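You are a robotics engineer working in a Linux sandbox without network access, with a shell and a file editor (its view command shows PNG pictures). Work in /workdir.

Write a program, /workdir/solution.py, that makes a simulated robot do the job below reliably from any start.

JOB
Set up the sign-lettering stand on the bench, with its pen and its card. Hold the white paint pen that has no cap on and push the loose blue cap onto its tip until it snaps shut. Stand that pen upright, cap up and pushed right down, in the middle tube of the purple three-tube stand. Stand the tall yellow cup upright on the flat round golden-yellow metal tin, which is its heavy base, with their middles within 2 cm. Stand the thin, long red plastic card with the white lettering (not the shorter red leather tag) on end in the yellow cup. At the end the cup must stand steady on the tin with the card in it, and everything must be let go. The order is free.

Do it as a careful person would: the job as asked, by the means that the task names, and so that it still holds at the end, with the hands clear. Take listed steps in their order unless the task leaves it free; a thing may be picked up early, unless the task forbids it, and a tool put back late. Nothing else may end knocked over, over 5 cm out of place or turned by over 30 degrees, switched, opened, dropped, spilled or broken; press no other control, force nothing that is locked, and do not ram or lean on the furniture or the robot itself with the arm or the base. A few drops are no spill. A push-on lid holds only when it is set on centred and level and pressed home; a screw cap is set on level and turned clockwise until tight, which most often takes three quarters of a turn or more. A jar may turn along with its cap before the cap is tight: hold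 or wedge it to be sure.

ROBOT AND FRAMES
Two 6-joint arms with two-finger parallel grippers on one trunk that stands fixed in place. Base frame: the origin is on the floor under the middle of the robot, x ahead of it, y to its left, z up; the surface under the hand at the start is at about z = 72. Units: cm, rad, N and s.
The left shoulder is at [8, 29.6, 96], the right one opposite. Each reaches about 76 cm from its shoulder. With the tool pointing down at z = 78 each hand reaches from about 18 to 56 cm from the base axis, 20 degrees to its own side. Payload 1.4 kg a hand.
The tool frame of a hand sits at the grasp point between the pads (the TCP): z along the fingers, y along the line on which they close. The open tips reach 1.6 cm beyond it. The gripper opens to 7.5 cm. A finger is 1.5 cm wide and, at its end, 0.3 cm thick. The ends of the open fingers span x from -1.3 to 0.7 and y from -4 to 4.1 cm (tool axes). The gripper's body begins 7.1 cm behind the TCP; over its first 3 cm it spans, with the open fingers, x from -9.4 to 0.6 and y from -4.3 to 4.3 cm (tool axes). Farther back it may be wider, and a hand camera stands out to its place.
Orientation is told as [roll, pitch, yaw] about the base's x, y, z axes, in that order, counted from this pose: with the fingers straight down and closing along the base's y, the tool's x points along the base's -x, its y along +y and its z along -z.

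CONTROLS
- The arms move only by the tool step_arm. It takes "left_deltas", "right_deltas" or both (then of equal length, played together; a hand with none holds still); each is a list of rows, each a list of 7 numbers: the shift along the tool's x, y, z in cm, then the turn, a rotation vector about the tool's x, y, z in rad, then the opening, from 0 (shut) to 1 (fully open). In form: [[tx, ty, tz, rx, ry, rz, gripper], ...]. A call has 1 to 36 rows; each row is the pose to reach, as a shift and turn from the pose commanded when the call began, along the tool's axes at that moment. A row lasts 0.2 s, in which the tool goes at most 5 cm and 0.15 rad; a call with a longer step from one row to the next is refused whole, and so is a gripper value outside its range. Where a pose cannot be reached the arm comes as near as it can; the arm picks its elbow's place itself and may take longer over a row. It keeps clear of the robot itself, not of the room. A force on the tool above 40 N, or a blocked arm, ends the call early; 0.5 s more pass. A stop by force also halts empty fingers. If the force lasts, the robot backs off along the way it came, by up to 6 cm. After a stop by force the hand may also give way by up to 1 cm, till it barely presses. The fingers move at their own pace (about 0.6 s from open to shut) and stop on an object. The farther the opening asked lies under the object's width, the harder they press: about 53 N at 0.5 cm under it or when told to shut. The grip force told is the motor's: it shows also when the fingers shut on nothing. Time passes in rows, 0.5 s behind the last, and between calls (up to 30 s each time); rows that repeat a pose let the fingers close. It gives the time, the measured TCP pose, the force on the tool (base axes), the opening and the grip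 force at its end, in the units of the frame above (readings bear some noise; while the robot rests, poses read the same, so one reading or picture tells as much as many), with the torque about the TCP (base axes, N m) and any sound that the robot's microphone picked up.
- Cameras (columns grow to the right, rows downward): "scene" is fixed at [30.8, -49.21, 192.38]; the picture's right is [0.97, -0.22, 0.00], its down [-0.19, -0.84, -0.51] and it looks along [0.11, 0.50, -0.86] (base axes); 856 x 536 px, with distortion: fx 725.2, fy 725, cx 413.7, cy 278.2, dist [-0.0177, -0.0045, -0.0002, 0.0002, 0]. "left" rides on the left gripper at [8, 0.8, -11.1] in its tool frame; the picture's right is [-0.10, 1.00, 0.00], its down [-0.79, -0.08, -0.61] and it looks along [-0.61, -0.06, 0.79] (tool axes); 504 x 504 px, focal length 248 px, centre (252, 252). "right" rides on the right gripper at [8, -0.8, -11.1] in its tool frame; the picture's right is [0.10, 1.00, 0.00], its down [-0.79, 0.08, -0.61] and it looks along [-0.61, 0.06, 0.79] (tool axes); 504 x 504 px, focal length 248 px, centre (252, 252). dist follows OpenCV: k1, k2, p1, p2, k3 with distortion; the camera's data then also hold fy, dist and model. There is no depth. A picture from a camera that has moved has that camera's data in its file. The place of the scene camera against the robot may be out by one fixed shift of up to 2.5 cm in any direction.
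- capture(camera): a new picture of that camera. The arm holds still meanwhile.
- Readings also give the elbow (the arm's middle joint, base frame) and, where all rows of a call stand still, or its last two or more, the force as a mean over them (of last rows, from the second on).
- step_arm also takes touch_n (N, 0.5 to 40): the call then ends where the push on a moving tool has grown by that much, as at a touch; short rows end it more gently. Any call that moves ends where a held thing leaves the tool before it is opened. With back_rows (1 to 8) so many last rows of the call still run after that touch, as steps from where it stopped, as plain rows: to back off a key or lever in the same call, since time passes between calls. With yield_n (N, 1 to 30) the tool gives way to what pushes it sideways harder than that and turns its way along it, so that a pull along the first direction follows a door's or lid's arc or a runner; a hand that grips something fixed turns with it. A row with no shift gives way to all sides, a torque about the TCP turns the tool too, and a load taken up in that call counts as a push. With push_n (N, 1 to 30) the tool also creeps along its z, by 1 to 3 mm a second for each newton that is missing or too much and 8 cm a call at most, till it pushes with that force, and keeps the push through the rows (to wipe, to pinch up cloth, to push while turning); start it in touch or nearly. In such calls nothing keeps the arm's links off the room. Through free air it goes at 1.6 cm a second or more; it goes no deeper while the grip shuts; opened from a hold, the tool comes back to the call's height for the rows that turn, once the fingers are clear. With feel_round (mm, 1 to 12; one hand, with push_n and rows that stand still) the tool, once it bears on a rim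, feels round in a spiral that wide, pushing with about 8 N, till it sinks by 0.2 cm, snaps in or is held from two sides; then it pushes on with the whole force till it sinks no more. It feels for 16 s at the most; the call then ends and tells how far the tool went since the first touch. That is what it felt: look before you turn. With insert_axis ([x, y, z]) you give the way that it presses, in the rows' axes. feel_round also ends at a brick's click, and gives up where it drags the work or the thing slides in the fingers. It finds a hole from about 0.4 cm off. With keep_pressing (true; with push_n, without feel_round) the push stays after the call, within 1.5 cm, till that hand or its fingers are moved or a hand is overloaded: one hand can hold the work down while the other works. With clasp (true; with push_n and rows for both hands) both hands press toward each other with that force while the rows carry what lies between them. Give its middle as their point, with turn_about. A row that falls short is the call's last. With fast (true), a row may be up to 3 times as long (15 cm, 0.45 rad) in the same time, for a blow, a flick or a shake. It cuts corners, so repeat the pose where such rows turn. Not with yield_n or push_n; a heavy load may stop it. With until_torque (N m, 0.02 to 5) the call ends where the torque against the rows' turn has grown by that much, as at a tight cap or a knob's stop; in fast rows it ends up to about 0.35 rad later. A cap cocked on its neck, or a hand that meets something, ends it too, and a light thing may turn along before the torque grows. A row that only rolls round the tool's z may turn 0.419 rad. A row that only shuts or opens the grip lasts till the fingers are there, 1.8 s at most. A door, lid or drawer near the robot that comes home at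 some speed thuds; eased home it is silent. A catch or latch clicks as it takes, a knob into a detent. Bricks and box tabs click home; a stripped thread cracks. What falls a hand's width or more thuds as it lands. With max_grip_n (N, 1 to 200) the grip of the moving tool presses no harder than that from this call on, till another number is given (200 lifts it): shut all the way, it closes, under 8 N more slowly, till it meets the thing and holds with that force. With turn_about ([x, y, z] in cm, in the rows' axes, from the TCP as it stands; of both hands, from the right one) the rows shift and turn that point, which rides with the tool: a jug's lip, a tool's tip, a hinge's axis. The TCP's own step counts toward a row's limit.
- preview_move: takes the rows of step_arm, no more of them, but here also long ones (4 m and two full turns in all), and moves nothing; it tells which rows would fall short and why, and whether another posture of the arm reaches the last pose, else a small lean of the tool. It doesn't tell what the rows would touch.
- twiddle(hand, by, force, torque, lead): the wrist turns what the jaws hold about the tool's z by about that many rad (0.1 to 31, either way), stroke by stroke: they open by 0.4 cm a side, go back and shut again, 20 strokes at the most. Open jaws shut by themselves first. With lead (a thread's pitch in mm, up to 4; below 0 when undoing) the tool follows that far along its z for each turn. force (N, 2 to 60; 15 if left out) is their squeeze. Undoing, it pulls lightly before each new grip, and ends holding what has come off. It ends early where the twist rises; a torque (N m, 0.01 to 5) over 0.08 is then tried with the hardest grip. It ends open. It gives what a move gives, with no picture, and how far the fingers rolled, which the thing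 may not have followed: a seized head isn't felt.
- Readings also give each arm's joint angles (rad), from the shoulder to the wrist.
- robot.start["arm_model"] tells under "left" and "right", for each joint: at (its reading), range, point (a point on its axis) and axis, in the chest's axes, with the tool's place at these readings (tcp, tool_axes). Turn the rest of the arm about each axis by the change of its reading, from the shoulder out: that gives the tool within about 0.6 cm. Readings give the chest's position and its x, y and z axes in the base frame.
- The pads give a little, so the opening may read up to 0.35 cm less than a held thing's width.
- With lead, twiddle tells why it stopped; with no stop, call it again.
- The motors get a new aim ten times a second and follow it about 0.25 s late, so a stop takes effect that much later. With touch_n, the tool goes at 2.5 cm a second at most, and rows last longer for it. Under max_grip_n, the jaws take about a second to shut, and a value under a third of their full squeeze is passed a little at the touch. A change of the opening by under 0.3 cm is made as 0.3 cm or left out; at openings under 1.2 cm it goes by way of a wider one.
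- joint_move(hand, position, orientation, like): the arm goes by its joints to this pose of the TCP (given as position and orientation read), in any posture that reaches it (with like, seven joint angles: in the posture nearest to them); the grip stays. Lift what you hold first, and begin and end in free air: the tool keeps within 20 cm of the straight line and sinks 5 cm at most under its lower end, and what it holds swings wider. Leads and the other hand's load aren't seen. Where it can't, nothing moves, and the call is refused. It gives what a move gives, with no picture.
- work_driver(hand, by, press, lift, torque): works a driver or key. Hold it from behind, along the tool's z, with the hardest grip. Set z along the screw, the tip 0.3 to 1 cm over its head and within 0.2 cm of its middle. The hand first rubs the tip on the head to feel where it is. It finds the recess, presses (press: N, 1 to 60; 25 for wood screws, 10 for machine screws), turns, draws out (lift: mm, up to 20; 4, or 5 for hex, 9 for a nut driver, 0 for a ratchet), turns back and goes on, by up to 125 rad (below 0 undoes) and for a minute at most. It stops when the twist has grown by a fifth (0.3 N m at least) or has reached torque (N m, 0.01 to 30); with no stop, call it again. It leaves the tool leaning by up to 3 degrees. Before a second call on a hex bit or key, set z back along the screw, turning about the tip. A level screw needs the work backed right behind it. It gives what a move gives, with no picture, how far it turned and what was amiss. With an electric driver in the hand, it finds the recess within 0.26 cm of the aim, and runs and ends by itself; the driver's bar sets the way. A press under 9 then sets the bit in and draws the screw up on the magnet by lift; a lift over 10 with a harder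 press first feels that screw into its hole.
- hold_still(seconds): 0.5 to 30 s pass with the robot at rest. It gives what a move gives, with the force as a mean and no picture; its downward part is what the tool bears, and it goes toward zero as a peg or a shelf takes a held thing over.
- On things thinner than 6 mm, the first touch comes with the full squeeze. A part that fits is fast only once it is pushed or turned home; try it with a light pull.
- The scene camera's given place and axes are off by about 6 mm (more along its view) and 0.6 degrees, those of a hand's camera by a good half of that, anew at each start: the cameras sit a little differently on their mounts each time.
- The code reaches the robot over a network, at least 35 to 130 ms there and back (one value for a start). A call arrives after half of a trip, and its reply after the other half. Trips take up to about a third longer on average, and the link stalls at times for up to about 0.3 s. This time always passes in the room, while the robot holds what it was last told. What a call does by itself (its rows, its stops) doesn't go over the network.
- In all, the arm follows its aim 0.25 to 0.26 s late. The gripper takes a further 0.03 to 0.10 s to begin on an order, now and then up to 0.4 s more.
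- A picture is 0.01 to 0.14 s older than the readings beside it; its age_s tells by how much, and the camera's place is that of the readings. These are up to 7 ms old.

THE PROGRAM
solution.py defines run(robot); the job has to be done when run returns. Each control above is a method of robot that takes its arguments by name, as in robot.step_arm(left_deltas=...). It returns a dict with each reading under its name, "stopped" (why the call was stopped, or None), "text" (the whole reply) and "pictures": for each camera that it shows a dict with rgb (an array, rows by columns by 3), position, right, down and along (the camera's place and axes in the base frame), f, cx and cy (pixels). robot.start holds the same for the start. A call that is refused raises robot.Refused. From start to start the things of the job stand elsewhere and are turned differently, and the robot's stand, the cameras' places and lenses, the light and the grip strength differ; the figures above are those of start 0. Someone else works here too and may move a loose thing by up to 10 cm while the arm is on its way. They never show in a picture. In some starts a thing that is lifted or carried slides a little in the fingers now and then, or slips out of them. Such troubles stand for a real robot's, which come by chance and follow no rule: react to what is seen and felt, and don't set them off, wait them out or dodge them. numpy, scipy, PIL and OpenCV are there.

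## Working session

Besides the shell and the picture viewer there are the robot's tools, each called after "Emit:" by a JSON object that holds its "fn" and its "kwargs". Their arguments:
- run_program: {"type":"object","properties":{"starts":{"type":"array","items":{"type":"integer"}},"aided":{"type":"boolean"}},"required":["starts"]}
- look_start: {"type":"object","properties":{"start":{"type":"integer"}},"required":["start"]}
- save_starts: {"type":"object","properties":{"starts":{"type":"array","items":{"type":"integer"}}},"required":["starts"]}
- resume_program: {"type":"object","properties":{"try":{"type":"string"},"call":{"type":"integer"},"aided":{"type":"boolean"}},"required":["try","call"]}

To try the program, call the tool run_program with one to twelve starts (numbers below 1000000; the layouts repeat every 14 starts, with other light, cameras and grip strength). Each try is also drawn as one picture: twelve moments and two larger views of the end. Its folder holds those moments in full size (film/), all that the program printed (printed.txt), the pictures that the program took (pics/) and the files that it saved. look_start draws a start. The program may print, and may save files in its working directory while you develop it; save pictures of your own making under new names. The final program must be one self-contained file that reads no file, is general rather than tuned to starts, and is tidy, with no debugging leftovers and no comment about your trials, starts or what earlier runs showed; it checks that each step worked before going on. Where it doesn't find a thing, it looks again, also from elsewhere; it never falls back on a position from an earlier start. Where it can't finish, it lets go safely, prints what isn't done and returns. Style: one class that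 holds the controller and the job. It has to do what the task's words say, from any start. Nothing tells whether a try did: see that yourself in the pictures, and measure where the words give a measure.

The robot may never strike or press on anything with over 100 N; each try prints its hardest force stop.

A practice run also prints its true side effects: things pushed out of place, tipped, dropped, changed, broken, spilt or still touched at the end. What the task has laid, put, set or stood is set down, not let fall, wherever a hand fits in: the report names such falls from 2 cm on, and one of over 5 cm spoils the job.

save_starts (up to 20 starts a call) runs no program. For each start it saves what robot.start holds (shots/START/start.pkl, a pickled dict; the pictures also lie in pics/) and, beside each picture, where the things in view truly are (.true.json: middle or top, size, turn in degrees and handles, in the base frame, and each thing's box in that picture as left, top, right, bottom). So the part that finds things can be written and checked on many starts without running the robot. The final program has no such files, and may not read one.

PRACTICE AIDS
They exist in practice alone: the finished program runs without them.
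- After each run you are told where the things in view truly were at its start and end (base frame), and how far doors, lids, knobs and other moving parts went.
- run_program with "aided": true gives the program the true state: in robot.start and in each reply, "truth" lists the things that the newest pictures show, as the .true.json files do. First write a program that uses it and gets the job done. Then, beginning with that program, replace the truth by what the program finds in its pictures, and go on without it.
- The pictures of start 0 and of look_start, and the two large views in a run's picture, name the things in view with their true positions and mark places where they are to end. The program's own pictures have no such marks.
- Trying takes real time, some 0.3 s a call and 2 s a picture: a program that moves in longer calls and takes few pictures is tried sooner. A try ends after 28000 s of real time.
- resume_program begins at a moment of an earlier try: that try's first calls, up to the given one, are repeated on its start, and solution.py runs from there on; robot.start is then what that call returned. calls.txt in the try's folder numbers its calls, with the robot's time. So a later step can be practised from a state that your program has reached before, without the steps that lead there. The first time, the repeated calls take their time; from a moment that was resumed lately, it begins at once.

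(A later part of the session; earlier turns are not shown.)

```bash
cd /workdir; cat dev/p2.py
```

```text
class SignStand:
    """The controller of both arms and the job. A step that goes wrong raises RuntimeError and is begun again."""

    def __init__(self, robot):
        self.robot = robot
        self.finger, self.fixed = gripper_parts()
        self.things = list(catalogue().values())
        self.stand, self.tin, self.cup, self.card, self.pen, self.cap = self.things
        self.cov = np.zeros((66, 66))
        for index, thing in enumerate(self.things):
            thing.span = slice(30 + 6 * index, 36 + 6 * index)
        self.hands = self.left, self.right = self.make_hand("left", 1, 0), self.make_hand("right", -1, 15)
        self.heard, self.view, self.capped, self.card_in = "", None, False, False
        self.first_seen, self.failures, self.chance = {}, 0, np.random.default_rng(0)

    # ---------------------------------------------------------------- the arms' state

    def make_hand(self, name, side, first):
        """A hand's error is made of six joint offsets, the six joints' play and a shift."""
        start = self.robot.start
        picture, reading = start["pictures"][name], self.reading(name, start)
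        arm = arm_model(start["arm_model"][name], np.array(start["chest position"]))
        angles = inverse(arm, reading)[0][0]
        body = picture["rgb"][440:500, 215:290].mean((0, 1))
        hand = Record(name=name, side=side, arm=arm, angles=angles, aim=angles, error=np.zeros(15), load=None,
                      span=slice(first, first + 15), width=start[f"{name}_width"], opening=FULL_OPENING,
                      gain=(np.array([0.97, 1, 1.05]) * body[1] / body).astype(np.float32),
                      nominal_mount=inv(reading) @ self.camera_pose(picture))
        hand.mount = self.calibrate(hand, develop(picture, hand.gain))
        spread = np.diag(np.r_[JOINT_OFFSET, JOINT_PLAY, [0.6] * 3])
        spread[12:, :6] = -forward(arm, angles)[1][:3] * JOINT_OFFSET
        self.cov[hand.span, hand.span] = spread @ spread.T
        return hand

    @staticmethod
    def reading(name, reply):
        axes = Rotation.from_euler("xyz", reply[f"{name}_orientation"]).as_matrix()
        return pose(reply[f"{name}_position"], axes) @ turn(Y, 180)

    @staticmethod
    def camera_pose(picture):
        axes = np.c_[picture["right"], picture["down"], picture["along"]]
        return pose(picture["position"], Rotation.from_matrix(axes).as_matrix())

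    @staticmethod
    def calibrate(hand, view):
        """Finds where the camera really sits from the outline of the open fingers."""
        share = (np.arange(6) + 0.5)[:, None, None] / 6
        prior = np.diag(np.repeat([0.35, 0.005], 3) ** -2.0)
        frame = nominal = inv(hand.nominal_mount)
        for reach in (14, 10, 6, 4, 3, 2):
            weight, pull = prior.copy(), -prior @ twist(nominal, frame)
            for side in (1, -1):
                corners = apply(frame, (FINGER + Y * hand.width / 2) * [1, side, 1])
                points = (corners[:-1] * share + corners[1:] * (1 - share)).reshape(-1, 3)
                sides = np.tile(np.diff(project(view, corners), axis=0), (6, 1))
                normals = sides[:, ::-1] * [-side, side] / norm(sides, axis=1)[:, None]
                pixels = project(view, points)
                offsets, found = find_edges(view, pixels, normals, np.full(len(points), "dark"), reach)
                trust = found * (pixels[:, 1] < 292) * np.minimum(norm(sides, axis=1) / 9, 4) / (1 + (4 * offsets / reach) ** 2)
                slopes = edge_slopes(view, points, normals, frame[:3, 3])
                weight += slopes.T @ (slopes * trust[:, None])
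                pull += slopes.T @ (trust * offsets)
            frame = nudge(frame, np.linalg.solve(weight, pull))
        return inv(frame)

    def follow(self, hand, reading):
        """Takes a new reading in. What was known of the joints' play fades as they move."""
        angles = inverse(hand.arm, reading)[0][0]
        moved = np.abs(angles - hand.angles).sum()
        kept = np.exp(-moved / 0.6) * (0.9 if moved > 0.012 else 1)
        offsets = np.arange(6) + hand.span.start
        play = offsets + 6
        hand.angles = angles
        hand.error[6:12] *= kept
        self.cov[play] *= kept
        self.cov[:, play] *= kept
        self.cov[play, play] += JOINT_PLAY ** 2 * (1 - kept ** 2)
        self.cov[offsets, offsets] += 0.002 ** 2 * moved

    @staticmethod
    def kinematics(hand, angles):
        frame, jacobian = forward(hand.arm, angles + hand.error[:6] + hand.error[6:12])
        return pose(hand.error[12:]) @ frame, jacobian

    def tool(self, hand):
        """Where the tool truly is."""
        return self.kinematics(hand, hand.angles)[0]

    @staticmethod
    def solve(hand, frames):
        """The joint readings that bring the tool to these true poses, and their margin to the arm's limits."""
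        angles, stretch = inverse(hand.arm, pose(-hand.error[12:]) @ frames)
        angles -= hand.error[:6] + hand.error[6:12]
        margins = np.c_[angles - hand.arm.limits[:, 0], hand.arm.limits[:, 1] - angles, np.sin(angles[:, 4]) - 0.2]
        return angles, np.minimum(margins.min(1) - 0.02, stretch)

    def other(self, hand):
        return self.right if hand is self.left else self.left

    def where(self, thing):
        return thing.pose if thing.holder is None else self.tool(thing.holder) @ thing.pose

    def strip(self):
        """How far ahead the things of the job stood. There the bench is free; nearer it ends, and beyond it is full."""
        return np.median(list(self.first_seen.values()) or [np.inf])

    @staticmethod
    def bottom(thing, frames):
        """The height of a thing's lowest point at these poses."""
        return frames[..., 2, 3] + (frames[..., 2, :3] @ np.vstack([part.cover for part in thing.parts]).T).min(-1)

    def hand_bodies(self, hand, tool, width):
        """The four pieces of the fingers and then the fixed parts, each with its pose."""
        fingers = [tool @ np.diag([1, side, 1, 1]) @ pose(Y * width / 2) for side in (1, -1)]
        return list(product(fingers, self.finger)) + [(tool, part) for part in self.fixed]

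    def bodies(self, skip):
        """The convex bodies of all hands and known things but these."""
        skip = [id(item) for item in skip]
        found = [(self.where(thing), part) for thing in self.things for part in thing.parts
                 if thing.pose is not None and id(thing) not in skip]
        for hand in self.hands:
            if id(hand) not in skip:
                found += self.hand_bodies(hand, self.tool(hand), hand.width)
        return found

    # ---------------------------------------------------------------- seeing

    def settle_at(self, thing, frame, holder, freedom):
        """Gives a thing a new pose, in the holder's axes if it has one, and says how far it may stray from it."""
        thing.pose, thing.holder, thing.freedom, thing.doubt = frame, holder, np.diag(np.array(freedom, float)), 0
        if holder is not None:
            thing.freedom[:3, 3:] = np.cross(np.diag(freedom[3:]), frame[:3, 3] - PADS).T
        self.loosen(thing)

    def loosen(self, thing):
        self.cov[thing.span] = self.cov[:, thing.span] = 0
        self.cov[thing.span, thing.span] = thing.freedom @ thing.freedom.T

    def relate(self, hand, thing):
        """The thing's pose in this hand's camera, and how that depends on the filter's state."""
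        world, slopes = self.where(thing), np.zeros((6, len(self.cov)))
        slopes[:, thing.span] = np.kron(np.eye(2), world[:3, :3] @ thing.pose[:3, :3].T)
        for mover, sign in ((thing.holder, 1), (hand, -1)):
            if mover is not None:
                tool, jacobian = self.kinematics(mover, mover.angles)
                carry = np.eye(6)
                carry[:3, 3:] = np.cross(world[:3, 3] - tool[:3, 3], np.eye(3))
                slopes[:, mover.span] += sign * carry @ np.c_[jacobian, jacobian, np.eye(6, 3)]
        camera = inv(self.tool(hand) @ hand.mount)
        return camera @ world, np.kron(np.eye(2), camera[:3, :3]) @ slopes

    def fit(self, view, thing, guess, reaches):
        """Fits a thing's outline to the picture, beginning at a guess of its pose."""
        start, slopes = self.relate(view.hand, Record(**{**vars(thing), **vars(guess)}))
        free = slopes[:, thing.span] @ guess.freedom
        prior = inv(slopes @ self.cov @ slopes.T + free @ free.T + 1e-5 * np.eye(6))
        match, frame = Record(guess=guess), start
        for reach in reaches:
            points, normals, colours = outline(view, thing, frame)
            own = [part.planes @ inv(frame) + [0, 0, 0, 0.05] for part in thing.parts]
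            shown = in_sight(view, points, view.screens + own) & in_sight(view, 3 * points, view.camouflage)
            if thing.holder is view.hand:  # blue and red turn black in the shade between the fingers
                shown &= ~np.isin(colours, ("blue", "red")) | (apply(view.hand.mount, points)[:, 2] > 0.2)
            if shown.sum() < 14 or norm(frame[:3, 3]) > 55:
                return NO_MATCH
            points, normals, colours = points[shown], normals[shown], colours[shown]
            offsets, found = find_edges(view, project(view, points), normals, colours, reach)
            rows = edge_slopes(view, points, normals, frame[:3, 3])
            if thing.round:
                rows[:, 3:] -= np.outer(rows[:, 3:] @ frame[:3, 2], frame[:3, 2])
            trust = found * np.where(colours == "white", 0.35, 1) / (1 + (3 * offsets / reach) ** 2) / (0.12 + found.sum() / 200)
            match.frame, match.share, match.rows, match.offsets, match.trust = frame, shown.mean(), rows, offsets, trust
            match.points, match.colours, match.normals = points, colours, normals
            match.good = np.where(colours == "bore", found > 0, found) * (np.abs(offsets) < max(1.3, reach - 1))
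            step = np.linalg.solve(prior + rows.T @ (rows * trust[:, None]),
                                   rows.T @ (trust * offsets) - prior @ twist(start, frame))
            frame = nudge(frame, step)
        along = match.normals @ np.linalg.eigh(match.normals.T @ match.normals)[1]
        side = 2 * np.abs(along).argmax(1) + (along.sum(1) > 0)
        groups = [side == index for index in range(4)] + [match.colours == colour for colour in set(match.colours)]
        weakest = min((match.good[group].sum() + 2) / (group.sum() + 2) for group in groups)
        match.quality = 0.7 * match.good.mean() + 0.3 * weakest + 0.15 * (match.colours == "white").mean()
        return match

    def guesses(self, view, thing, rests):
        """Poses worth trying for a thing that isn't where it was thought to be."""
        if thing.holder is not None:
            return [Record(pose=pose(PADS) @ turn(Y, angle) @ pose(-PADS) @ thing.pose @ pose(slide * Z), freedom=thing.freedom)
                    for angle in (-40, -25, -12, 0, 12, 25, 40) for slide in (-1.5, -0.7, 0, 0.7, 1.5)]
        camera, found = self.tool(view.hand) @ view.hand.mount, []
        if thing.round and thing.support is not None and thing.support.pose is not None:
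            seated = thing.support.pose @ pose((thing.support.seat - thing.foot) * Z)
            shifts = grid((-1.5, 0, 1.5), (-1.5, 0, 1.5), [0]).T if thing is self.cup else [np.zeros(3)]
            found += [Record(pose=pose(shift) @ seated, freedom=np.diag(self.leeway(thing))) for shift in shifts]
        for rest, (middle, area) in product(rests, blobs(view, thing.colour)):
            ray = camera[:3, :3] @ np.r_[(middle - view.centre) / view.focal, 1]
            depth = (BENCH + apply(rest, thing.mark)[2] - camera[2, 3]) / min(ray[2], -0.05)
            place = camera[:3, 3] + depth * ray
            if depth * norm(ray) > 48 or not thing.patch[0] < area * (depth / view.focal) ** 2 / norm(ray) < thing.patch[1]:
                continue
            if thing.pose is not None and norm((place - thing.pose[:3, 3])[:2]) > 16 + 8 * thing.doubt:
                continue
            yaws = [0] if thing.round and rest[2, 2] > 0.9 else np.arange(0, 360 if thing.round else 180, 10)
            for frame in turn(Z, yaws) @ rest:
                frame[:3, 3] = place - frame[:3, :3] @ thing.mark
                found.append(Record(pose=frame, freedom=np.diag(ON_BENCH)))
        return found

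    @staticmethod
    def leeway(thing):
        """How far a thing that has been stood on or in its support may stray."""
        return (0.5, 0.5, 0.3, 0.15, 0.15, 0.3) if thing.support.rim > thing.support.seat else (1.5, 1.5, 0.1, 0.01, 0.01, 0)

    def credible(self, thing, match, camera):
        """Whether a fit at a new place can be right. Nothing reaches into the tin, and the card has to show both
        ends, since its length tells it from the leather tag."""
        if thing is self.tin or thing.holder is not None:
            return True
        heights = apply(inv(match.frame), match.points[match.good > 0])[:, 2]
        if thing is self.card and min((way * heights > -0.99 * thing.foot).sum() for way in (1, -1)) < 2:
            return False
        if self.tin.pose is None:
            return True
        points = apply(inv(self.tin.pose) @ camera @ match.frame, np.vstack([part.cover for part in thing.parts]))
        return not ((norm(points[:, :2], axis=1) < 3) & (points[:, 2] < 0)).any()

    def sight(self, view, thing, sought):
        """Looks for one thing in a picture and tells whether it was seen. Doubt grows if its place is plainly empty."""
        camera = self.tool(view.hand) @ view.hand.mount
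        fingers = self.hand_bodies(view.hand, self.tool(view.hand), view.hand.width)[:4]
        others = self.bodies([thing, view.hand] + [each for each in self.things if each.doubt])

        def screens(bodies, margin):
            return [part.planes @ inv(frame) @ camera - [0, 0, 0, margin] for frame, part in bodies]

        view.screens = screens(fingers, 0.06) + screens(others, 0.3)
        view.camouflage = screens([body for body in others if body[1].colour == thing.colour == "yellow"], 0.3)
        least_quality, least_share = (0.6, 0.15) if thing.holder else (0.72 if sought else 0.82, 0.3)
        near = NO_MATCH
        if thing.pose is not None:
            known = Record(pose=thing.pose, freedom=thing.freedom)
            near = self.fit(view, thing, known, (4, 3, 2, 2))
            if near.share < least_share and thing.holder:
                return False
            wide = near if near.quality > 0.9 else self.fit(view, thing, known, (18, 12, 8, 5, 3, 2, 2))
            for match in (wide, near) if wide.quality > near.quality + 0.08 else (near, wide):
                if match.quality > least_quality and match.share > least_share and self.fuse(view, thing, match):
                    return True
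        missing = near.share > 0.5 and near.quality < 0.35
        if not (sought or missing or thing.pose is None):
            return False
        guesses = self.guesses(view, thing, thing.rests if sought else thing.rests[:1])
        rough = sorted((self.fit(view, thing, guess, (10, 5)) for guess in guesses), key=lambda m: -m.quality)
        fine = [self.fit(view, thing, match.guess, (10, 8, 5, 4, 3, 2, 2)) for match in rough[:5] if match.quality > 0.25]
        for match in sorted(fine, key=lambda m: -m.quality * min(m.share, 0.8)):
            if match.quality > least_quality + 0.04 and match.share > 1.8 * least_share and self.credible(thing, match, camera):
                before = thing.pose, thing.freedom
                thing.pose, thing.freedom = match.guess.pose, match.guess.freedom
                self.loosen(thing)
                if self.fuse(view, thing, match):
                    return True
                thing.pose, thing.freedom = before
        if near.share > least_share and near.good.mean() > 0.6:
            return self.fuse(view, thing, near)
        thing.doubt = max(thing.doubt, int(missing))
        return False

    def fuse(self, view, thing, match):
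        """Takes a fitted pose into the filter. One that is far from what was known means that the thing has moved."""
        system = np.c_[np.ones(len(match.rows)), match.rows, match.offsets] * np.sqrt(match.trust)[:, None]
        system = np.linalg.qr(np.vstack([system, np.eye(1, 8) / 0.3]), mode="r")[1:7]  # edges may all lie a bit out or in
        root, measured = system[:, 1:7], system[:, 7]
        floor = root @ np.c_[np.diag(np.repeat([0.02, 0.004], 3)), np.r_[0.008 * match.frame[:3, 3], 0, 0, 0]]
        noise = np.eye(6) + floor @ floor.T

        def compare():
            frame, slopes = self.relate(view.hand, thing)
            gap = twist(match.frame, frame)
            if thing.round:
                gap[3:] = swing(match.frame[:3, 2], frame[:3, 2])
            return measured - root @ gap, root @ slopes

        surprise, slopes = compare()
        own = slopes[:, thing.span] @ thing.freedom
        expected = slopes @ self.cov @ slopes.T + noise
        match.misfit = surprise @ np.linalg.solve(expected, surprise)
        if surprise @ np.linalg.solve(expected + own @ own.T, surprise) > 50:
            return False
        if match.misfit > 25:
            if thing.holder is None and match.share < 0.5:
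                return False
            self.loosen(thing)
        total = np.zeros(len(self.cov))
        for _ in range(3):
            surprise, slopes = compare()
            gain = np.linalg.solve(slopes @ self.cov @ slopes.T + noise, slopes @ self.cov).T
            step = gain @ (surprise + slopes @ total) - total
            total += step
            for hand in self.hands:
                hand.error += step[hand.span]
            for each in self.things:
                if each.pose is not None:
                    each.pose = nudge(each.pose, step[each.span])
        self.cov -= gain @ slopes @ self.cov
        self.cov = (self.cov + self.cov.T) / 2
        if thing.mouth and not thing.holder and not self.upright(thing) and back_to_front(view, thing, match.frame):
            thing.pose = thing.pose @ turn(X, 180)
        self.first_seen.setdefault(thing.name, thing.pose[0, 3])
        thing.doubt = 0
        return True

    def look(self, hand, *wanted):
        """Takes a picture, updates what it shows and tells whether all the wanted things were seen."""
        reply = self.robot.capture(camera=hand.name)
        self.heard += reply["text"]
        picture = reply["pictures"][hand.name]
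        self.follow(hand, self.camera_pose(picture) @ inv(hand.nominal_mount))
        return self.study(hand, picture, wanted)

    def study(self, hand, picture, wanted):
        self.view = develop(picture, hand.gain)
        self.view.hand, complete = hand, True
        for thing in sorted(self.things, key=lambda thing: thing.holder is not hand):
            sought = any(thing is each for each in wanted)
            complete &= self.sight(self.view, thing, sought) or not sought
        return complete

    # ---------------------------------------------------------------- moving

    def drive(self, paths, **options):
        """Plays rows of joint angles, given as (hand, rows) with rows of equal length. Returns why it stopped, if it did."""
        for first in range(0, len(paths[0][1]), 24):
            for hand, path in paths:
                origin = inv(forward(hand.arm, hand.aim)[0])
                steps = [twist(np.eye(4), origin @ forward(hand.arm, row)[0]) for row in path[first:first + 24]]
                options[f"{hand.name}_deltas"] = [[*map(float, step), hand.opening / FULL_OPENING] for step in steps]
            reply = self.robot.step_arm(**options)
            for hand, path in paths:
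                hand.aim = path[first:first + 24][-1]
            self.note(reply)
            stopped = reply["stopped"] or ("out of reach" if "out of reach" in reply["text"] else None)
            if stopped:
                for hand, _ in paths:
                    hand.aim = hand.angles
            for hand in self.hands:
                if hand.load is not None and hand.width < max(hand.held_width - 0.4, hand.held_width / 2):
                    self.lose(hand)
            if stopped:
                return stopped
        return None

    def note(self, reply):
        self.heard += reply["text"]
        for hand in self.hands:
            hand.width = reply[f"{hand.name}_width"]
            self.follow(hand, self.reading(hand.name, reply))

    def path(self, hand, route, pace):
        """Rows of joint angles through these poses, straight where the arm allows it; None if one is out of reach."""
        rows, start = [hand.angles], self.tool(hand)
        for end in route:
            gap = twist(start, end)
            count = 1 + int(1.5 * max(norm(gap[:3]) / pace, norm(gap[3:]) / 0.1))
            share = np.linspace(0, 1, count + 1)[1:]
            angles, margin = self.solve(hand, np.array([nudge(start, gap * s * s * (3 - 2 * s)) for s in share]))
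            if margin[-1] < -0.015:
                return None
            if margin.min() < -0.015 or np.abs(np.diff(np.vstack([rows[-1], angles]), axis=0)).max() > 0.25:
                change = angles[-1] - rows[-1]
                share = np.linspace(0, 1, 2 + int(1.5 * np.abs(change) @ np.maximum(np.array([60, 55, 50, 25, 22, 5]) / pace, 10)))[1:]
                angles = rows[-1] + np.outer(share * share * (3 - 2 * share), change)
            rows += list(angles)
            start = end
        return np.array(rows[1:])

    def play(self, hand, rows):
        """Plays a path with as much lead as the joints' friction takes away."""
        previous, lead, aims = hand.angles, np.clip(hand.aim - hand.angles, -FRICTION_LAG, FRICTION_LAG), []
        extra = hand.aim - hand.angles - lead
        count = int(np.abs(extra).sum() / 0.04)
        aims += [hand.aim - extra * (index + 1) / (count + 1) for index in range(count)]
        for row in rows:
            lead = np.clip(lead + 4 * (row - previous), -FRICTION_LAG, FRICTION_LAG)
            aims.append(row + lead)
            previous = row
        stopped = self.drive([(hand, aims + aims[-1:])])
        if stopped:
            raise RuntimeError(f"the {hand.name} arm was stopped: {stopped}")

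    def move(self, hand, goal, pace=1.5, within=None):
        """Goes straight to a pose, and if asked to corrects what friction leaves over."""
        rows = self.path(hand, [goal], pace)
        if rows is None:
            raise RuntimeError("a pose is out of reach")
        self.play(hand, rows)
        if within:
            self.trim(hand, rows[-1], within)

    def trim(self, hand, angles, within):
        point = np.zeros(3) if hand.load is None else hand.load.pose[:3, 3]
        for _ in range(6):
            if norm(apply(self.kinematics(hand, angles)[0], point) - apply(self.tool(hand), point)) < within:
                return
            error, lead = angles - hand.angles, hand.aim - hand.angles
            needed = np.sign(error) * np.clip(lead * np.sign(error), 0.7 * FRICTION_LAG, 3 * FRICTION_LAG)
            if self.drive([(hand, [np.where(np.abs(error) > 0.0015, angles + needed, hand.aim)] * 2)]):
                return

    def clearance(self, hand, frames, width, obstacles, sag=0.0):
        """For each pose, the least distance of the hand and its load, which may sag, from the obstacles, and of the
        hand's body from the bench, the trunk and what stands beyond the free strip."""
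        own = [apply(frame, part.cover) for frame, part in self.hand_bodies(hand, np.eye(4), width)]
        load = [apply(hand.load.pose, part.cover) for part in hand.load.parts] if hand.load else []
        points = np.array([apply(frame, np.vstack(own + load + load)) for frame in frames])
        room = np.where(points[..., 2] < BENCH - 0.6, -0.5, 5.0)
        points[:, sum(map(len, own + load)):, 2] -= sag
        body = slice(sum(map(len, own[:4])), sum(map(len, own)))
        ahead, height = points[:, body, 0], points[:, body, 2] - BENCH
        over_clutter = height - 10 * ramp(ahead - self.strip(), 8, 13)
        over_clutter = np.maximum(over_clutter, 0.8 + 0.045 * over_clutter)  # only a guess, so it bars no pose
        room[:, body] = np.min([room[:, body], height, over_clutter, ahead - TRUNK_FRONT + 5 * ramp(height, 16, 22)], 0)
        for frame, part in obstacles:
            corners = apply(frame, part.corners)
            near = ((points > corners.min(0) - 3) & (points < corners.max(0) + 3)).all(2)
            if near.any():
                planes = part.planes @ inv(frame)
                room[near] = np.minimum(room[near], (points[near] @ planes[:, :3].T + planes[:, 3]).max(1))
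        return room.min(1)

    def travel(self, hand, goal):
        """Goes to a pose by the lowest way that keeps clear of the things and the other hand, and a load over the bench."""
        start, obstacles = self.tool(hand), self.bodies([hand, hand.load])
        gap, width = twist(start, goal), max(hand.width, hand.opening)
        ends, sag = np.array([start[:3, 3], goal[:3, 3]]), HOVER - 1.5
        end_room, lower = self.clearance(hand, [start, goal], width, obstacles, sag), (start, goal)[ends[:, 2].argmin()]
        least = BENCH + 11 - lower[2, 3] if hand.load is None else BENCH + HOVER - self.bottom(hand.load, lower @ hand.load.pose)
        least = max(least, 0) * (norm(gap[:2]) > 6)
        best, pace = (np.inf, None), 1.6 if hand.load else 3
        lifts = (0, 2, 5, 9, 14)
        detours = sorted(product(lifts, np.outer((0, -4, -8, -12, -16), X)), key=lambda way: 2 * way[0] + norm(way[1]))
        for lift, shift in detours + list(product(lifts, (8 * hand.side * Y, 4 * X))):
            route = [start] + [pose(shift) @ nudge(start, gap * share) for share in (0.2, 0.8) if shift.any()] + [goal]
            route = [pose(max(0, lower[2, 3] + least + lift - frame[2, 3]) * Z) @ frame for frame in route]
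            route = [frame for frame in route if self.solve(hand, frame)[1][0] > -0.01] + [goal]
            route = [frame for frame, before in zip(route, [start] + route) if norm(frame - before) > 0.01]
            rows = self.path(hand, route or [goal], pace)
            if rows is None:
                continue
            frames = self.kinematics(hand, rows)[0]
            room, away = self.clearance(hand, frames, width, obstacles, sag), norm(frames[:, None, :2, 3] - ends[:, :2], axis=2)
            shortfall = (np.maximum(np.minimum((end_room - 0.3 + 0.35 * away).min(1), 1.8) - room, 0) ** 2).sum()
            if hand.load is not None:
                ahead = (frames @ hand.load.pose)[:, 0, 3]
                shortfall += 0.01 * (np.maximum(min(ahead[0], ahead[-1], self.strip() - 8) - 2 - ahead, 0) ** 2).sum()
            if shortfall < best[0] and (room > np.minimum((end_room - 0.5 + away).min(1), 0.2)).all():
                best = shortfall, rows
            if best[0] < 0.05:
                break
        if best[1] is None:
            raise RuntimeError(f"the {hand.name} hand has no clear way")
        self.play(hand, best[1])

    def choose(self, options, cost, skip=(), width=None):
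        """The index of the best of several ways to do something. Each (hand, poses) must be in reach and clear.
        After failures, chance has a say, so that another way is tried."""
        cost = cost + 2 * min(self.failures, 3) * self.chance.random(len(cost))
        obstacles = self.bodies([*skip, *self.hands, *(hand.load for hand in self.hands)])
        for hand, frames in options:
            angles, margin = self.solve(hand, frames)
            twisted = 0.3 * (angles[:, 5] ** 2 + (angles[:, 4] - np.pi / 2) ** 2)
            cost = cost + np.where(margin > 0.01, 5 * ramp(margin, 0.3, 0) ** 2 + twisted, np.inf) / len(options)
        best, lowest = None, np.inf
        for rank, index in enumerate(np.argsort(cost)[:3000]):
            if cost[index] >= lowest or rank > 400 and best is not None:
                break
            room = min(self.clearance(hand, [frames[index]], width or hand.width, obstacles)[0] for hand, frames in options)
            total = cost[index] + 10 * ramp(room, 3, 0) ** 2
            if room > 0.3 and total < lowest:
                best, lowest = index, total
        return best

    def grip(self, hand, opening, squeeze=None):
        hand.opening = float(np.clip(opening, 0, FULL_OPENING))
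        self.drive([(hand, [hand.aim] * 3)], **({"max_grip_n": squeeze} if squeeze else {}))

    def relax(self, *hands):
        """Takes away whatever the hands press with."""
        count = 2 + int(max(np.abs(hand.aim - hand.angles).sum() for hand in hands) / 0.05)
        self.drive([(hand, np.linspace(hand.aim, hand.angles, count + 1)[1:]) for hand in hands])
```

```bash
cd /workdir; sed -n 1,260p dev/p3.py
```

```text
    # ---------------------------------------------------------------- finding things

    def make_way(self, hand, place):
        """Takes the other hand aside if it is near the place where this one is to work."""
        other = self.other(hand)
        tool = self.tool(other)
        if other.side * (tool[1, 3] - place[1]) > 22:
            return
        if other.load is None:
            self.park(other, place[1] + 26 * other.side)
            return
        x, z, yaw = grid((36, 41, 46), (6, 10, 15), range(-90, 91, 30))
        aside = pose(np.c_[x, np.full(len(x), place[1] + 24 * other.side), BENCH + z]) @ turn(Z, yaw) @ pose(axes=tool[:3, :3])
        best = self.choose([(other, aside)], z / 5 + np.abs(yaw) / 30 + np.abs(x - tool[0, 3]) / 10)
        if best is None:
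            raise RuntimeError(f"the {other.name} hand can't make way")
        self.travel(other, aside[best])

    def park(self, hand, y=0.0):
        self.travel(hand, hand_pose([33, hand.side * max(26, hand.side * y), BENCH + 24], 0, 15))

    def inspect(self, hand, place, distance, slant=20):
        """Brings a hand's camera over a place, if it can."""
        yaw, tilt = grid(range(-120, 121, 15), (0, 10, 20, 30, 45))
        frames = hand_pose(place, yaw, tilt) @ pose([-1.5, 0, -distance])
        best = self.choose([(hand, frames)], np.abs(tilt - slant) / 8)
        if best is not None:
            self.make_way(hand, frames[best, :3, 3])
            self.travel(hand, frames[best])
        return best is not None

    def nearest_first(self, place):
        return sorted(self.hands, key=lambda hand: 30 * (hand.load is not None) - hand.side * place[1])

    def find(self, thing):
        """Looks for a thing where it was last known, and then all over the bench."""
        places = list(grid((46, 56, 36), (-16, 16, 0, -32, 32), [BENCH]).T)
        if thing.pose is not None:
            last = thing.pose[:3, 3].copy()
            places = [last] + sorted(places, key=lambda place: norm(place - last))
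        for place in places:
            hand = next((hand for hand in self.nearest_first(place) if self.inspect(hand, place, 16)), None)
            if hand is not None and self.look(hand, thing):
                return
            thing.doubt += 1
        raise RuntimeError(f"the {thing.name} is not to be found")

    def locate(self, thing):
        if thing.pose is None or thing.doubt:
            self.find(thing)

    def survey(self):
        for hand in self.hands:
            self.study(hand, self.robot.start["pictures"][hand.name], ())
        for hand, y in ((self.left, 26), (self.right, -24), (self.right, -6), (self.left, 12)):
            if self.inspect(hand, [49, y, BENCH], 17):
                self.look(hand)
        for thing in self.things:
            self.locate(thing)

    # ---------------------------------------------------------------- handling things

    def upright(self, thing):
        return self.where(thing)[2, 2] > 0.9

    def girth(self, thing):
        """How wide a thing is between the fingers that pick it up."""
        return CARD_THICKNESS if thing is self.card and abs(thing.pose[2, 1]) > 0.7 else thing.width

    def grips(self, hand, thing):
        """Poses of the tool for picking a thing up, and what speaks against each. An upright thing is taken by its
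        top end; a lying one so that this end stays free, if there is room for that."""
        if self.upright(thing):
            yaw, tilt = grid(range(-120, 121, 10), range(10, 46, 4))
            return hand_pose(apply(thing.pose, thing.handle * Z), yaw, tilt) @ pose(0.3 * X), ((tilt - 29) / 8) ** 2
        way, tilt, shift = grid((1, -1), range(-10, 46, 5), (0, 1.3, -1.5, -3, -4.3) if thing is self.pen else (0, 2.6))
        along = {"card": way * (shift - 2), "cup": shift - 2.5, "cap": shift - 1.3, "pen": shift - 0.6}[thing.name]
        cost = np.where((way > 0) | (thing is self.card), ((tilt - 22) / 14) ** 2, 6 + (tilt / 8) ** 2)
        cost += np.abs(shift) * (3 if thing is self.pen else 7)
        if thing is self.cap:  # the fingers' slanting edges are to cover little of it
            cover = thing.width * np.tan(np.radians(np.maximum(np.where(way > 0, 41 - tilt, tilt), 0)))
            along, cost = along - cover, cost + 3 * cover
        places = apply(thing.pose, np.outer(along, Z))
        places[:, 2] = BENCH + 0.55 * np.abs(np.sin(np.radians(tilt))) + 2 * (thing is self.cup)
        return hand_pose(places, heading(thing.pose[:3, 2]) + 90 - 90 * way, tilt) @ pose([-0.11, 0, -1.63]), cost

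    def plan_grip(self, hand, thing):
        """The best grip as a pose in the thing's axes, with the opening for it; None if there is none."""
        frames, cost = self.grips(hand, thing)
        if self.upright(thing) and thing.support is not None:  # the same grip has to do at the support
            start, end = (each.pose[:3, 3] - hand.arm.point[0] for each in (thing, thing.support))
            there = pose(apply(thing.support.pose, (thing.support.rim + HOVER - thing.foot) * Z))
            carried = there @ turn(Z, heading(end) - heading(start)) @ pose(-thing.pose[:3, 3]) @ frames
            cost = cost + 20 * ramp(self.solve(hand, carried)[1], 0.12, 0)
        for opening in np.minimum(self.girth(thing) + np.array([2, 1]), FULL_OPENING):
            best = self.choose([(hand, frames), (hand, frames @ pose(-RETREAT * Z))], cost, [thing], opening)
            if best is not None:
                return inv(thing.pose) @ frames[best], opening
        return None, None

    def close_in(self, hand, thing, grasp, distances):
        """Goes toward a grip in steps, looking before each and after the last. False if the thing has gone elsewhere."""
        goal = self.where(thing) @ grasp
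        for distance in (*distances, None):
            if not self.look(hand, thing):
                return False
            change, goal = twist(goal, self.where(thing) @ grasp), self.where(thing) @ grasp
            if norm(change[:3]) > (0.7 if distance is None else 2.5) or norm(change[3:]) > 0.2:
                return False
            if distance is not None:
                self.move(hand, goal @ pose(-distance * Z), within=0.15)
        return True

    def take(self, hand, thing):
        """Picks a thing up. False if this hand can't get at it."""
        self.lay_down(hand)
        for _ in range(4):
            self.locate(thing)
            grasp, opening = self.plan_grip(hand, thing)
            if grasp is None:
                return False
            self.make_way(hand, thing.pose[:3, 3])
            self.grip(hand, opening)
            self.travel(hand, thing.pose @ grasp @ pose(-RETREAT * Z))
            if self.close_in(hand, thing, grasp, (4, 0.7)):
                self.move(hand, pose(-0.2 * Z * (not self.upright(thing))) @ thing.pose @ grasp, pace=0.4)
                if self.grasp(hand, thing, self.girth(thing)):
                    self.move(hand, pose(1.5 * Z) @ self.tool(hand), pace=0.8)
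                    self.look(hand, thing)
                    return True
            self.back_off(hand, 4)
            thing.doubt = 0 if self.look(hand, thing) else 1
        raise RuntimeError(f"the {thing.name} couldn't be picked up")

    def pick_up(self, thing, first):
        """Gets a thing into a hand: into this one, if it can get at it."""
        if thing.holder is None and not (self.take(first, thing) or self.take(self.other(first), thing)):
            thing.doubt = 1
            raise RuntimeError(f"the {thing.name} can't be gripped")

    def fetch(self, hand, thing):
        """Gets a thing into this hand. If it is out of reach, the other hand brings it nearer."""
        self.pick_up(thing, hand)
        if thing.holder is not hand:
            self.lay_down(thing.holder)
            if not self.take(hand, thing):
                raise RuntimeError(f"the {thing.name} can't be gripped")

    def hold_by_top(self, thing, hand):
        """Gets a thing held by its top end, in this hand if that may be. A lying one has to go through both hands."""
        if thing.holder is None:
            self.locate(thing)
            if thing is self.cap or thing is self.cup:  # in the wrong hand, these can still be stood up for the other
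                self.pick_up(thing, hand if self.upright(thing) else self.other(hand))
            elif self.upright(thing):
                self.pick_up(thing, hand)
            else:
                self.fetch(self.other(hand), thing)
        if thing.pose[2, 2] > -0.6 or thing is self.card and thing.holder.held_width > 1:
            self.hand_over(thing)

    def grasp(self, hand, thing, width):
        """Shuts the fingers on a thing, which centres it between them. They open again if the width is wrong."""
        opening = hand.opening
        self.grip(hand, 0, 25 if thing is self.card and width > 1 else 200)
        if not max(width - 0.4, 0.06) < hand.width < width + 0.25:
            self.grip(hand, opening)
            return False
        frame = inv(self.tool(hand)) @ self.where(thing)
        if thing.round:
            straighten = swing(frame[:3, 2], frame[:3, 2] * [1, 0, 1])
        else:
            across = frame[:3, np.abs(frame[1, :2]).argmax()]
            straighten = swing(across, Y * np.sign(across[1]))
        self.settle_at(thing, nudge(frame, np.r_[0, -frame[1, 3], 0, straighten]), hand, IN_HAND)
        hand.load, hand.held_width = thing, hand.width
        return True

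    def lose(self, hand):
        thing, hand.load = hand.load, None
        if thing.holder is hand:
            self.settle_at(thing, pose([*self.where(thing)[:2, 3], BENCH]) @ thing.rests[-1], None, ON_BENCH)
            thing.doubt = 1
        raise RuntimeError(f"the {thing.name} has slipped out of the {hand.name} hand")

    def back_off(self, hand, distance):
        """Draws the fingers back along themselves, as far as the arm allows."""
        frames = self.tool(hand) @ pose(np.outer(np.linspace(0, -distance, 8), Z))
        allowed = (self.solve(hand, frames)[1] > -0.01) & (self.clearance(hand, frames, hand.width, []) > -1)
        self.move(hand, frames[np.cumprod(allowed[1:]).sum()], pace=0.8)

    def release(self, hand):
        """Opens the fingers a little and draws them off the load."""
        hand.load = None
        self.grip(hand, hand.width + (1.0 if hand.width < 1 else 1.6))
        self.back_off(hand, RETREAT)

    def lay_down(self, hand):
        """Sets the load, if there is one, on a free spot that both hands reach."""
        thing = hand.load
        if thing is None:
            return
        rests = [rest @ turn(Z, roll) for rest in thing.rests
                 for roll in range(0, 360, 360 if rest[2, 2] > 0.9 else 30 if thing.round else 180)]
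        x, y, yaw, slant, index = grid((-7, -3, 1), range(-15, 16, 3), range(0, 360, 15), (0, -15, 15, -30, 30), range(len(rests)))
        rests = np.array(rests)[index.astype(int)]
        frames = pose(np.c_[self.strip() + x, y, BENCH + 0 * x]) @ turn(Z, yaw) @ turn(Y, slant) @ rests
        frames[:, 2, 3] += BENCH - self.bottom(thing, frames)
        cost = np.abs(slant) + ((y + 3 * hand.side) / 6) ** 2 + (frames[:, 0, 3] - 44) ** 2 / 30 - 2 * frames[:, :2, 2].sum(1)
        cost += 20 * (np.abs(rests[:, 2, 3] - thing.rests[0][2, 3]) > 0.1)
        tools = frames @ inv(thing.pose)
        best = self.choose([(hand, tools), (hand, tools @ pose(-RETREAT * Z))], cost)
        if best is None:
            raise RuntimeError(f"there is no place for the {thing.name}")
        self.make_way(hand, frames[best, :3, 3])
        self.travel(hand, pose(2.5 * Z) @ tools[best])
        self.look(hand, thing)
        self.move(hand, pose(-0.2 * Z) @ frames[best] @ inv(thing.pose), pace=0.4)
        self.relax(hand)
        self.settle_at(thing, pose([*self.where(thing)[:2, 3], BENCH]) @ turn(Z, yaw[best]) @ rests[best], None, ON_BENCH)
        self.release(hand)
        thing.doubt = 0 if self.look(hand, thing) else 1

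    @staticmethod
    def above(thing, height, yaw):
        """The tool's pose that has its load upright, with the foot this high over the middle of the support."""
        return pose(thing.support.pose[:3, 3] + (height - thing.foot) * Z) @ turn(Z, yaw) @ inv(thing.pose)

    def offset(self, thing):
        """Where a thing's foot is, from the middle of its support."""
        return apply(self.where(thing), thing.foot * Z) - thing.support.pose[:3, 3]

    def plan_put(self, thing):
        """The best turn of a held thing for standing it on its support; None if there is none."""
        self.locate(thing.support)
        yaws = np.arange(0, 360, 8)
        ways = [(thing.holder, self.above(thing, height, yaws)) for height in (thing.support.seat + 1, thing.support.rim + HOVER)]
        best = self.choose(ways, np.zeros(len(yaws)), [thing.support])
        return None if best is None else yaws[best]

    def put(self, thing, sink):
        """Stands a held thing on its support, aiming so much lower than the seat. Returns the hand that did it."""
        hand, support = thing.holder, thing.support
        yaw, place = self.plan_put(thing), support.pose[:3, 3]
        if yaw is None:
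            self.lay_down(hand)
            raise RuntimeError(f"the {thing.name} can't be brought to the {support.name} in this grip")
        self.make_way(hand, place)
        self.travel(hand, self.above(thing, support.rim + HOVER, yaw))
        if not self.look(hand, support, thing) and not self.look(self.other(hand), support):
            support.doubt = 1
        for _ in range(5):
            if support.doubt or norm(support.pose[:3, 3] - place) > 2:
                raise RuntimeError(f"the {support.name} isn't where it was")
            if self.offset(thing)[2] < support.rim + 1.2 and norm(self.offset(thing)[:2]) < support.tolerance:
                break
            self.move(hand, self.above(thing, support.rim + 0.6, yaw), pace=0.8, within=0.6 * support.tolerance)
            self.look(hand, support, thing)
        if support.rim > support.seat:
```

```bash
cd /workdir; sed -n 260,520p dev/p3.py
```

```text
        if support.rim > support.seat:
            self.move(hand, self.above(thing, support.rim - 1.5, yaw), pace=0.3)
            if self.offset(thing)[2] > support.rim - 0.8:
                raise RuntimeError(f"the {thing.name} has caught on the rim of the {support.name}")
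        self.move(hand, self.above(thing, support.seat - sink, yaw), pace=0.5)
        self.relax(hand)
        self.settle_at(thing, self.above(thing, support.seat, yaw) @ thing.pose, None, self.leeway(thing))
        self.release(hand)
        return hand

    def meet(self, giver, takes, shut, stiff=False):
        """Holds the giver's load out with its top toward the other hand, which is to shut to this width, and brings
        that one near. Of its poses in the load's axes, the one that was chosen is returned."""
        thing, taker, aloft = giver.load, self.other(giver), pose([100, 0, 100])
        in_the_way = [(aloft @ frame, part) for frame, part in self.hand_bodies(giver, self.tool(giver), giver.width)]
        room = np.min([self.clearance(taker, aloft @ self.where(thing) @ pose(back * Z) @ takes, width, in_the_way)
                       for back, width in ((0, shut), (0, taker.width), (3, taker.width), (7, taker.width))], 0)
        if room.max() < 0:
            self.lay_down(giver)
            raise RuntimeError(f"the fingers that held the {thing.name} were in the way")
        unfit = 3 * np.abs((thing.pose @ takes)[:, 1, 1]) * stiff + 10 * ramp(room, 1.5, 0)
        x, y, z, yaw, rise, roll = grid((42, 47), (-10, 0, 10), (13, 18, 24), range(0, 360, 15), (-20, 0, 20, 40), range(0, 360, 15))
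        offers = pose(np.c_[x, y, BENCH + z]) @ turn(Z, yaw) @ turn(Y, 90 - rise) @ turn(Z, roll) @ pose(-4 * Z)
        offer, index = grid(np.flatnonzero(self.solve(giver, offers @ inv(thing.pose))[1] > 0.05), np.argsort(unfit)[:10]).astype(int)
        offers = offers[offer]
        gives, joins, waits = offers @ inv(thing.pose), offers @ takes[index], offers @ pose(7 * Z) @ takes[index]
        cost = z[offer] / 5 + unfit[index]
        if stiff:
            cost += 10 * np.max([strain(hand.arm, self.solve(hand, frames)[0], offers[:, :3, 3], offers[:, :3, 2]) ** 2 @ STIFFNESS
                                 for hand, frames in ((giver, gives), (taker, joins))], 0)
        else:
            cost += np.maximum(self.strip() - 6 - x[offer], 0) / 2
        best = self.choose([(giver, gives), (giver, gives @ pose(-RETREAT * Z)), (taker, joins), (taker, waits)], cost)
        if best is None:
            raise RuntimeError("the hands can't meet")
        self.make_way(giver, gives[best, :3, 3])
        self.travel(giver, gives[best])
        self.look(giver, thing)
        self.travel(taker, self.where(thing) @ pose(7 * Z) @ takes[index[best]])
        return takes[index[best]]

    def hand_over(self, thing):
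        """The other hand takes a thing by its top end; of the card it takes the faces of whichever end is free."""
        giver, taker = thing.holder, self.other(thing.holder)
        width, yaws, tilt = thing.width, np.arange(0, 360, 15), 33
        if thing is self.card:
            width, yaws = CARD_THICKNESS, np.array([90, 270])
            thing.pose = thing.pose @ turn(X, 180 * (apply(inv(thing.pose), PADS)[2] > 0))
        if thing.support is not None:  # the hand reaches the farther the more it is tilted
            self.locate(thing.support)
            place = apply(thing.support.pose, (thing.support.rim + HOVER - thing.foot + thing.handle) * Z)
            tilts = np.array([33, 37, 41, 45])
            tilt = tilts[np.argmax(self.solve(taker, hand_pose(place, heading(place - taker.arm.point[0]), tilts))[1] > 0.06)]
        self.lay_down(taker)
        self.grip(taker, width + 2)
        grasp = self.meet(giver, hand_pose(thing.handle * Z, yaws, tilt) @ pose((0.3 if thing.round else -0.3) * X), width)
        if self.close_in(taker, thing, grasp, (3.5, 2)):
            self.move(taker, self.where(thing) @ grasp, pace=0.5, within=0.15)
            if self.grasp(taker, thing, width):
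                self.release(giver)
                self.look(taker, thing)
                return
        self.back_off(taker, 6)
        raise RuntimeError(f"the {thing.name} couldn't be handed over")

    # ---------------------------------------------------------------- capping

    def cap_offset(self):
        """The middle of the cap's mouth in the pen's axes."""
        return apply(inv(self.where(self.pen)) @ self.where(self.cap), -CAP_END * Z)

    def mated(self):
        """Whether the hands hold the cap on the pen or just before its tip."""
        return self.left.load is self.cap and self.right.load is self.pen and norm(self.cap_offset() - PEN_NECK * Z) < 3

    def cap_pose(self, mouth, lean=np.zeros(3)):
        """The left tool's pose that has the cap's mouth at this place in the pen's axes, leaning by this rotation."""
        pen = self.where(self.pen)
        axes = pen[:3, :3].T @ self.where(self.cap)[:3, :3]
        return pen @ pose(mouth, rot(lean) @ rot(swing(axes[:, 2], Z)) @ axes) @ pose(CAP_END * Z) @ inv(self.cap.pose)

    def bear(self, stages):
        """Has the cap press on the pen. A stage is the joint angles of both arms and a force in the pen's axes."""
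        pen, rows = self.where(self.pen), [[hand.aim] for hand in self.hands]
        for *postures, force in stages:
            for hand, angles, aims in zip(self.hands, postures, rows):
                aim = angles + strain(hand.arm, angles, apply(pen, PEN_NECK * Z), hand.side * pen[:3, :3] @ force)
                aims += list(np.linspace(aims[-1], aim, 7)[1:])
        self.drive([(hand, aims[1:] + aims[-1:]) for hand, aims in zip(self.hands, rows)])

    def hook_on(self, direction):
        """Hooks the cap's rim over the pen's neck at a slant, draws it to the middle and straightens it."""
        side = rot(np.radians(direction) * Z) @ X
        lean = np.radians(13) * np.cross(side, Z)
        if self.solve(self.left, self.cap_pose(PEN_TIP * Z, lean))[1][0] < 0.05:
            return False
        for height, tolerance in ((PEN_TIP + 2, 0.6), (PEN_TIP + 0.4, 0.2), (PEN_NECK + 0.45, 0.13)):
            mouth = height * Z - 0.18 * side
            for _ in range(4):
                self.move(self.left, self.cap_pose(mouth, lean), pace=0.6, within=0.8 * tolerance)
                self.look(self.left, self.pen, self.cap)
                if height > PEN_TIP:
                    self.look(self.right, self.pen, self.cap)
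                if norm((self.cap_offset() - mouth) * [1, 1, 0.4]) < tolerance:
                    break
        self.bear([(self.solve(self.left, self.cap_pose((PEN_NECK - depth) * Z - 0.18 * slant * side, slant * lean))[0][0],
                    self.right.angles, draw * side - 2.7 * Z)
                   for depth, slant, draw in ((0.05, 1, 0), (0.15, 1, 2.5), (0.55, 0, 2), (1.05, 0, 0))])
        self.look(self.left, self.pen, self.cap)
        return self.cap_offset()[2] < PEN_NECK - 1

    def press_home(self):
        """Pushes harder step by step until the cap snaps, and tries it with a light pull."""
        for force in (6, 9, 11, 13, 16, 20):
            if "snap" not in self.heard:
                self.bear([(self.left.angles, self.right.angles, -force * Z)])
        self.bear([(self.left.angles, self.right.angles, 3 * Z)])
        self.relax(*self.hands)
        self.look(self.left, self.pen, self.cap)
        return "snap" in self.heard and self.cap_offset()[2] < PEN_SHOULDER + 0.8

    def part_hands(self):
        """Draws the cap off the pen's tip, if it is there."""
        if self.mated():
            self.relax(*self.hands)
            self.move(self.left, self.cap_pose((PEN_TIP + 3) * Z), pace=0.5)
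        self.heard = ""

    # ---------------------------------------------------------------- the job

    def cap_pen(self):
        self.part_hands()
        for _ in range(2):
            self.hold_by_top(self.cap, self.left)
            self.fetch(self.left, self.cap)
            self.fetch(self.right, self.pen)
        takes = pose(CAP_SEAT * Z) @ turn(Z, np.arange(0, 360, 10)) @ inv(self.cap.pose)
        self.meet(self.right, takes, self.left.width, stiff=True)
        self.look(self.left, self.pen, self.cap)
        self.look(self.right, self.pen, self.cap)
        self.heard, offer = "", self.tool(self.right)
        for direction in (0, 180, 90, 270, 45, 225):
            if self.hook_on(direction) and self.press_home():
                break
            self.part_hands()
            self.move(self.right, offer)
        else:
            raise RuntimeError("the cap won't go on")
        self.capped, self.left.load, self.pen.parts = True, self.pen, [self.pen.parts[0], cap_body(CAP_SEAT)]
        self.pen.mark, self.pen.patch = 4.6 * Z, (2, 14)
        self.settle_at(self.pen, self.cap.pose @ pose(-CAP_SEAT * Z), self.left, IN_HAND)
        self.things = [thing for thing in self.things if thing is not self.cap]
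        self.release(self.right)
        self.look(self.right, self.pen)
        self.look(self.left, self.pen)

    def stand_pen(self):
        self.hold_by_top(self.pen, self.left)
        self.confirm(self.put(self.pen, sink=1.2), self.pen)

    def stand_cup(self):
        self.hold_by_top(self.cup, self.left)
        self.confirm(self.put(self.cup, sink=0.3), self.cup)

    def stand_card(self):
        if self.card.holder is None and self.card.doubt and self.red_in_cup():
            self.card_in = True
            return
        self.hold_by_top(self.card, self.right)
        if self.plan_put(self.card) is None:
            self.hand_over(self.card)
        self.put(self.card, sink=-0.2)
        self.card_in = self.red_in_cup()
        self.card.doubt = int(not self.card_in)

    def confirm(self, hand, thing):
        """Sees where a thing has come to stand, from elsewhere if need be."""
        if not self.look(hand, thing, thing.support):
            self.find(thing)

    def red_in_cup(self):
        """Looks down into the cup for the card."""
        x, y = grid(np.arange(-2.8, 2.9, 0.1), np.arange(-2.8, 2.9, 0.1))
        mouth = np.c_[x, y, np.full(len(x), self.cup.rim)][np.hypot(x, y) < 2.8]
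        for hand in self.nearest_first(self.cup.pose[:3, 3]):
            if self.inspect(hand, apply(self.cup.pose, self.cup.rim * Z), 9, slant=0) and self.look(hand, self.cup):
                pixels = project(self.view, apply(self.relate(hand, self.cup)[0], mouth))
                if sample(self.view.like["red"], pixels[None]).mean() > 0.01:
                    return True
        return False

    def in_place(self, thing):
        if thing.pose is None or thing.support.pose is None or thing.holder or not self.upright(thing):
            return False
        gap = self.offset(thing) - thing.support.seat * Z
        return not thing.doubt and norm(gap[:2]) < 1.2 and gap[2] < 0.6

    def undone(self):
        """The steps that are left, each with what is wrong while it is."""
        steps = [(self.capped, self.cap_pen, "the cap is not on the pen"),
                 (self.in_place(self.pen), self.stand_pen, "the pen does not stand in the middle tube"),
                 (self.in_place(self.cup), self.stand_cup, "the cup does not stand on the tin"),
                 (self.card_in, self.stand_card, "the card is not in the cup")]
        return [(step, fault) for done, step, fault in steps if not done]

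    def recover(self):
        """After a mishap: stops pressing, and takes each hand away from what it is close to. If mishaps go on, the
        loads are set down, to be gripped anew."""
        self.relax(*self.hands)
        for hand in () if self.mated() else sorted(self.hands, key=lambda hand: hand.load is not None):
            if self.clearance(hand, [self.tool(hand)], hand.width, self.bodies([hand, hand.load]))[0] < 1:
                if hand.load is None:
                    self.back_off(hand, 4)
                else:
                    self.move(hand, pose(3 * Z) @ self.tool(hand), pace=0.8)
        if self.failures % 3 == 0:
            self.part_hands()
            for hand in self.hands:
                self.lay_down(hand)

    def let_go(self, hand):
        """Gives up the load, if there is one: on a free spot, or else on what lies straight below it."""
        self.attempt(self.part_hands)
        if not self.attempt(self.lay_down, hand) and hand.load is not None:
            thing = hand.load
            rows = self.path(hand, [pose((BENCH - self.bottom(thing, self.where(thing))) * Z) @ self.tool(hand)], 0.5)
            if rows is not None:
                self.drive([(hand, rows)], touch_n=6)
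            self.settle_at(thing, self.where(thing), None, ON_BENCH)
            self.release(hand)

    def attempt(self, step, *arguments):
        try:
            step(*arguments)
            return True
        except (RuntimeError, self.robot.Refused) as trouble:
            print(f"{step.__name__}: {trouble}")
            return False

    def run(self):
        self.attempt(self.survey)
        for _ in range(14):
            steps = self.undone()
            if not steps:
                break
            self.failures = 0 if self.attempt(steps[0][0]) else self.failures + 1
            if self.failures:
                self.attempt(self.recover)
        for hand in self.hands:
            self.attempt(self.let_go, hand)
            self.attempt(self.park, hand)
        faults = [fault for _, fault in self.undone()]
        print("Not done: " + "; ".join(faults) if faults else "The sign-lettering stand is set up.")


def run(robot):
    SignStand(robot).run()
```

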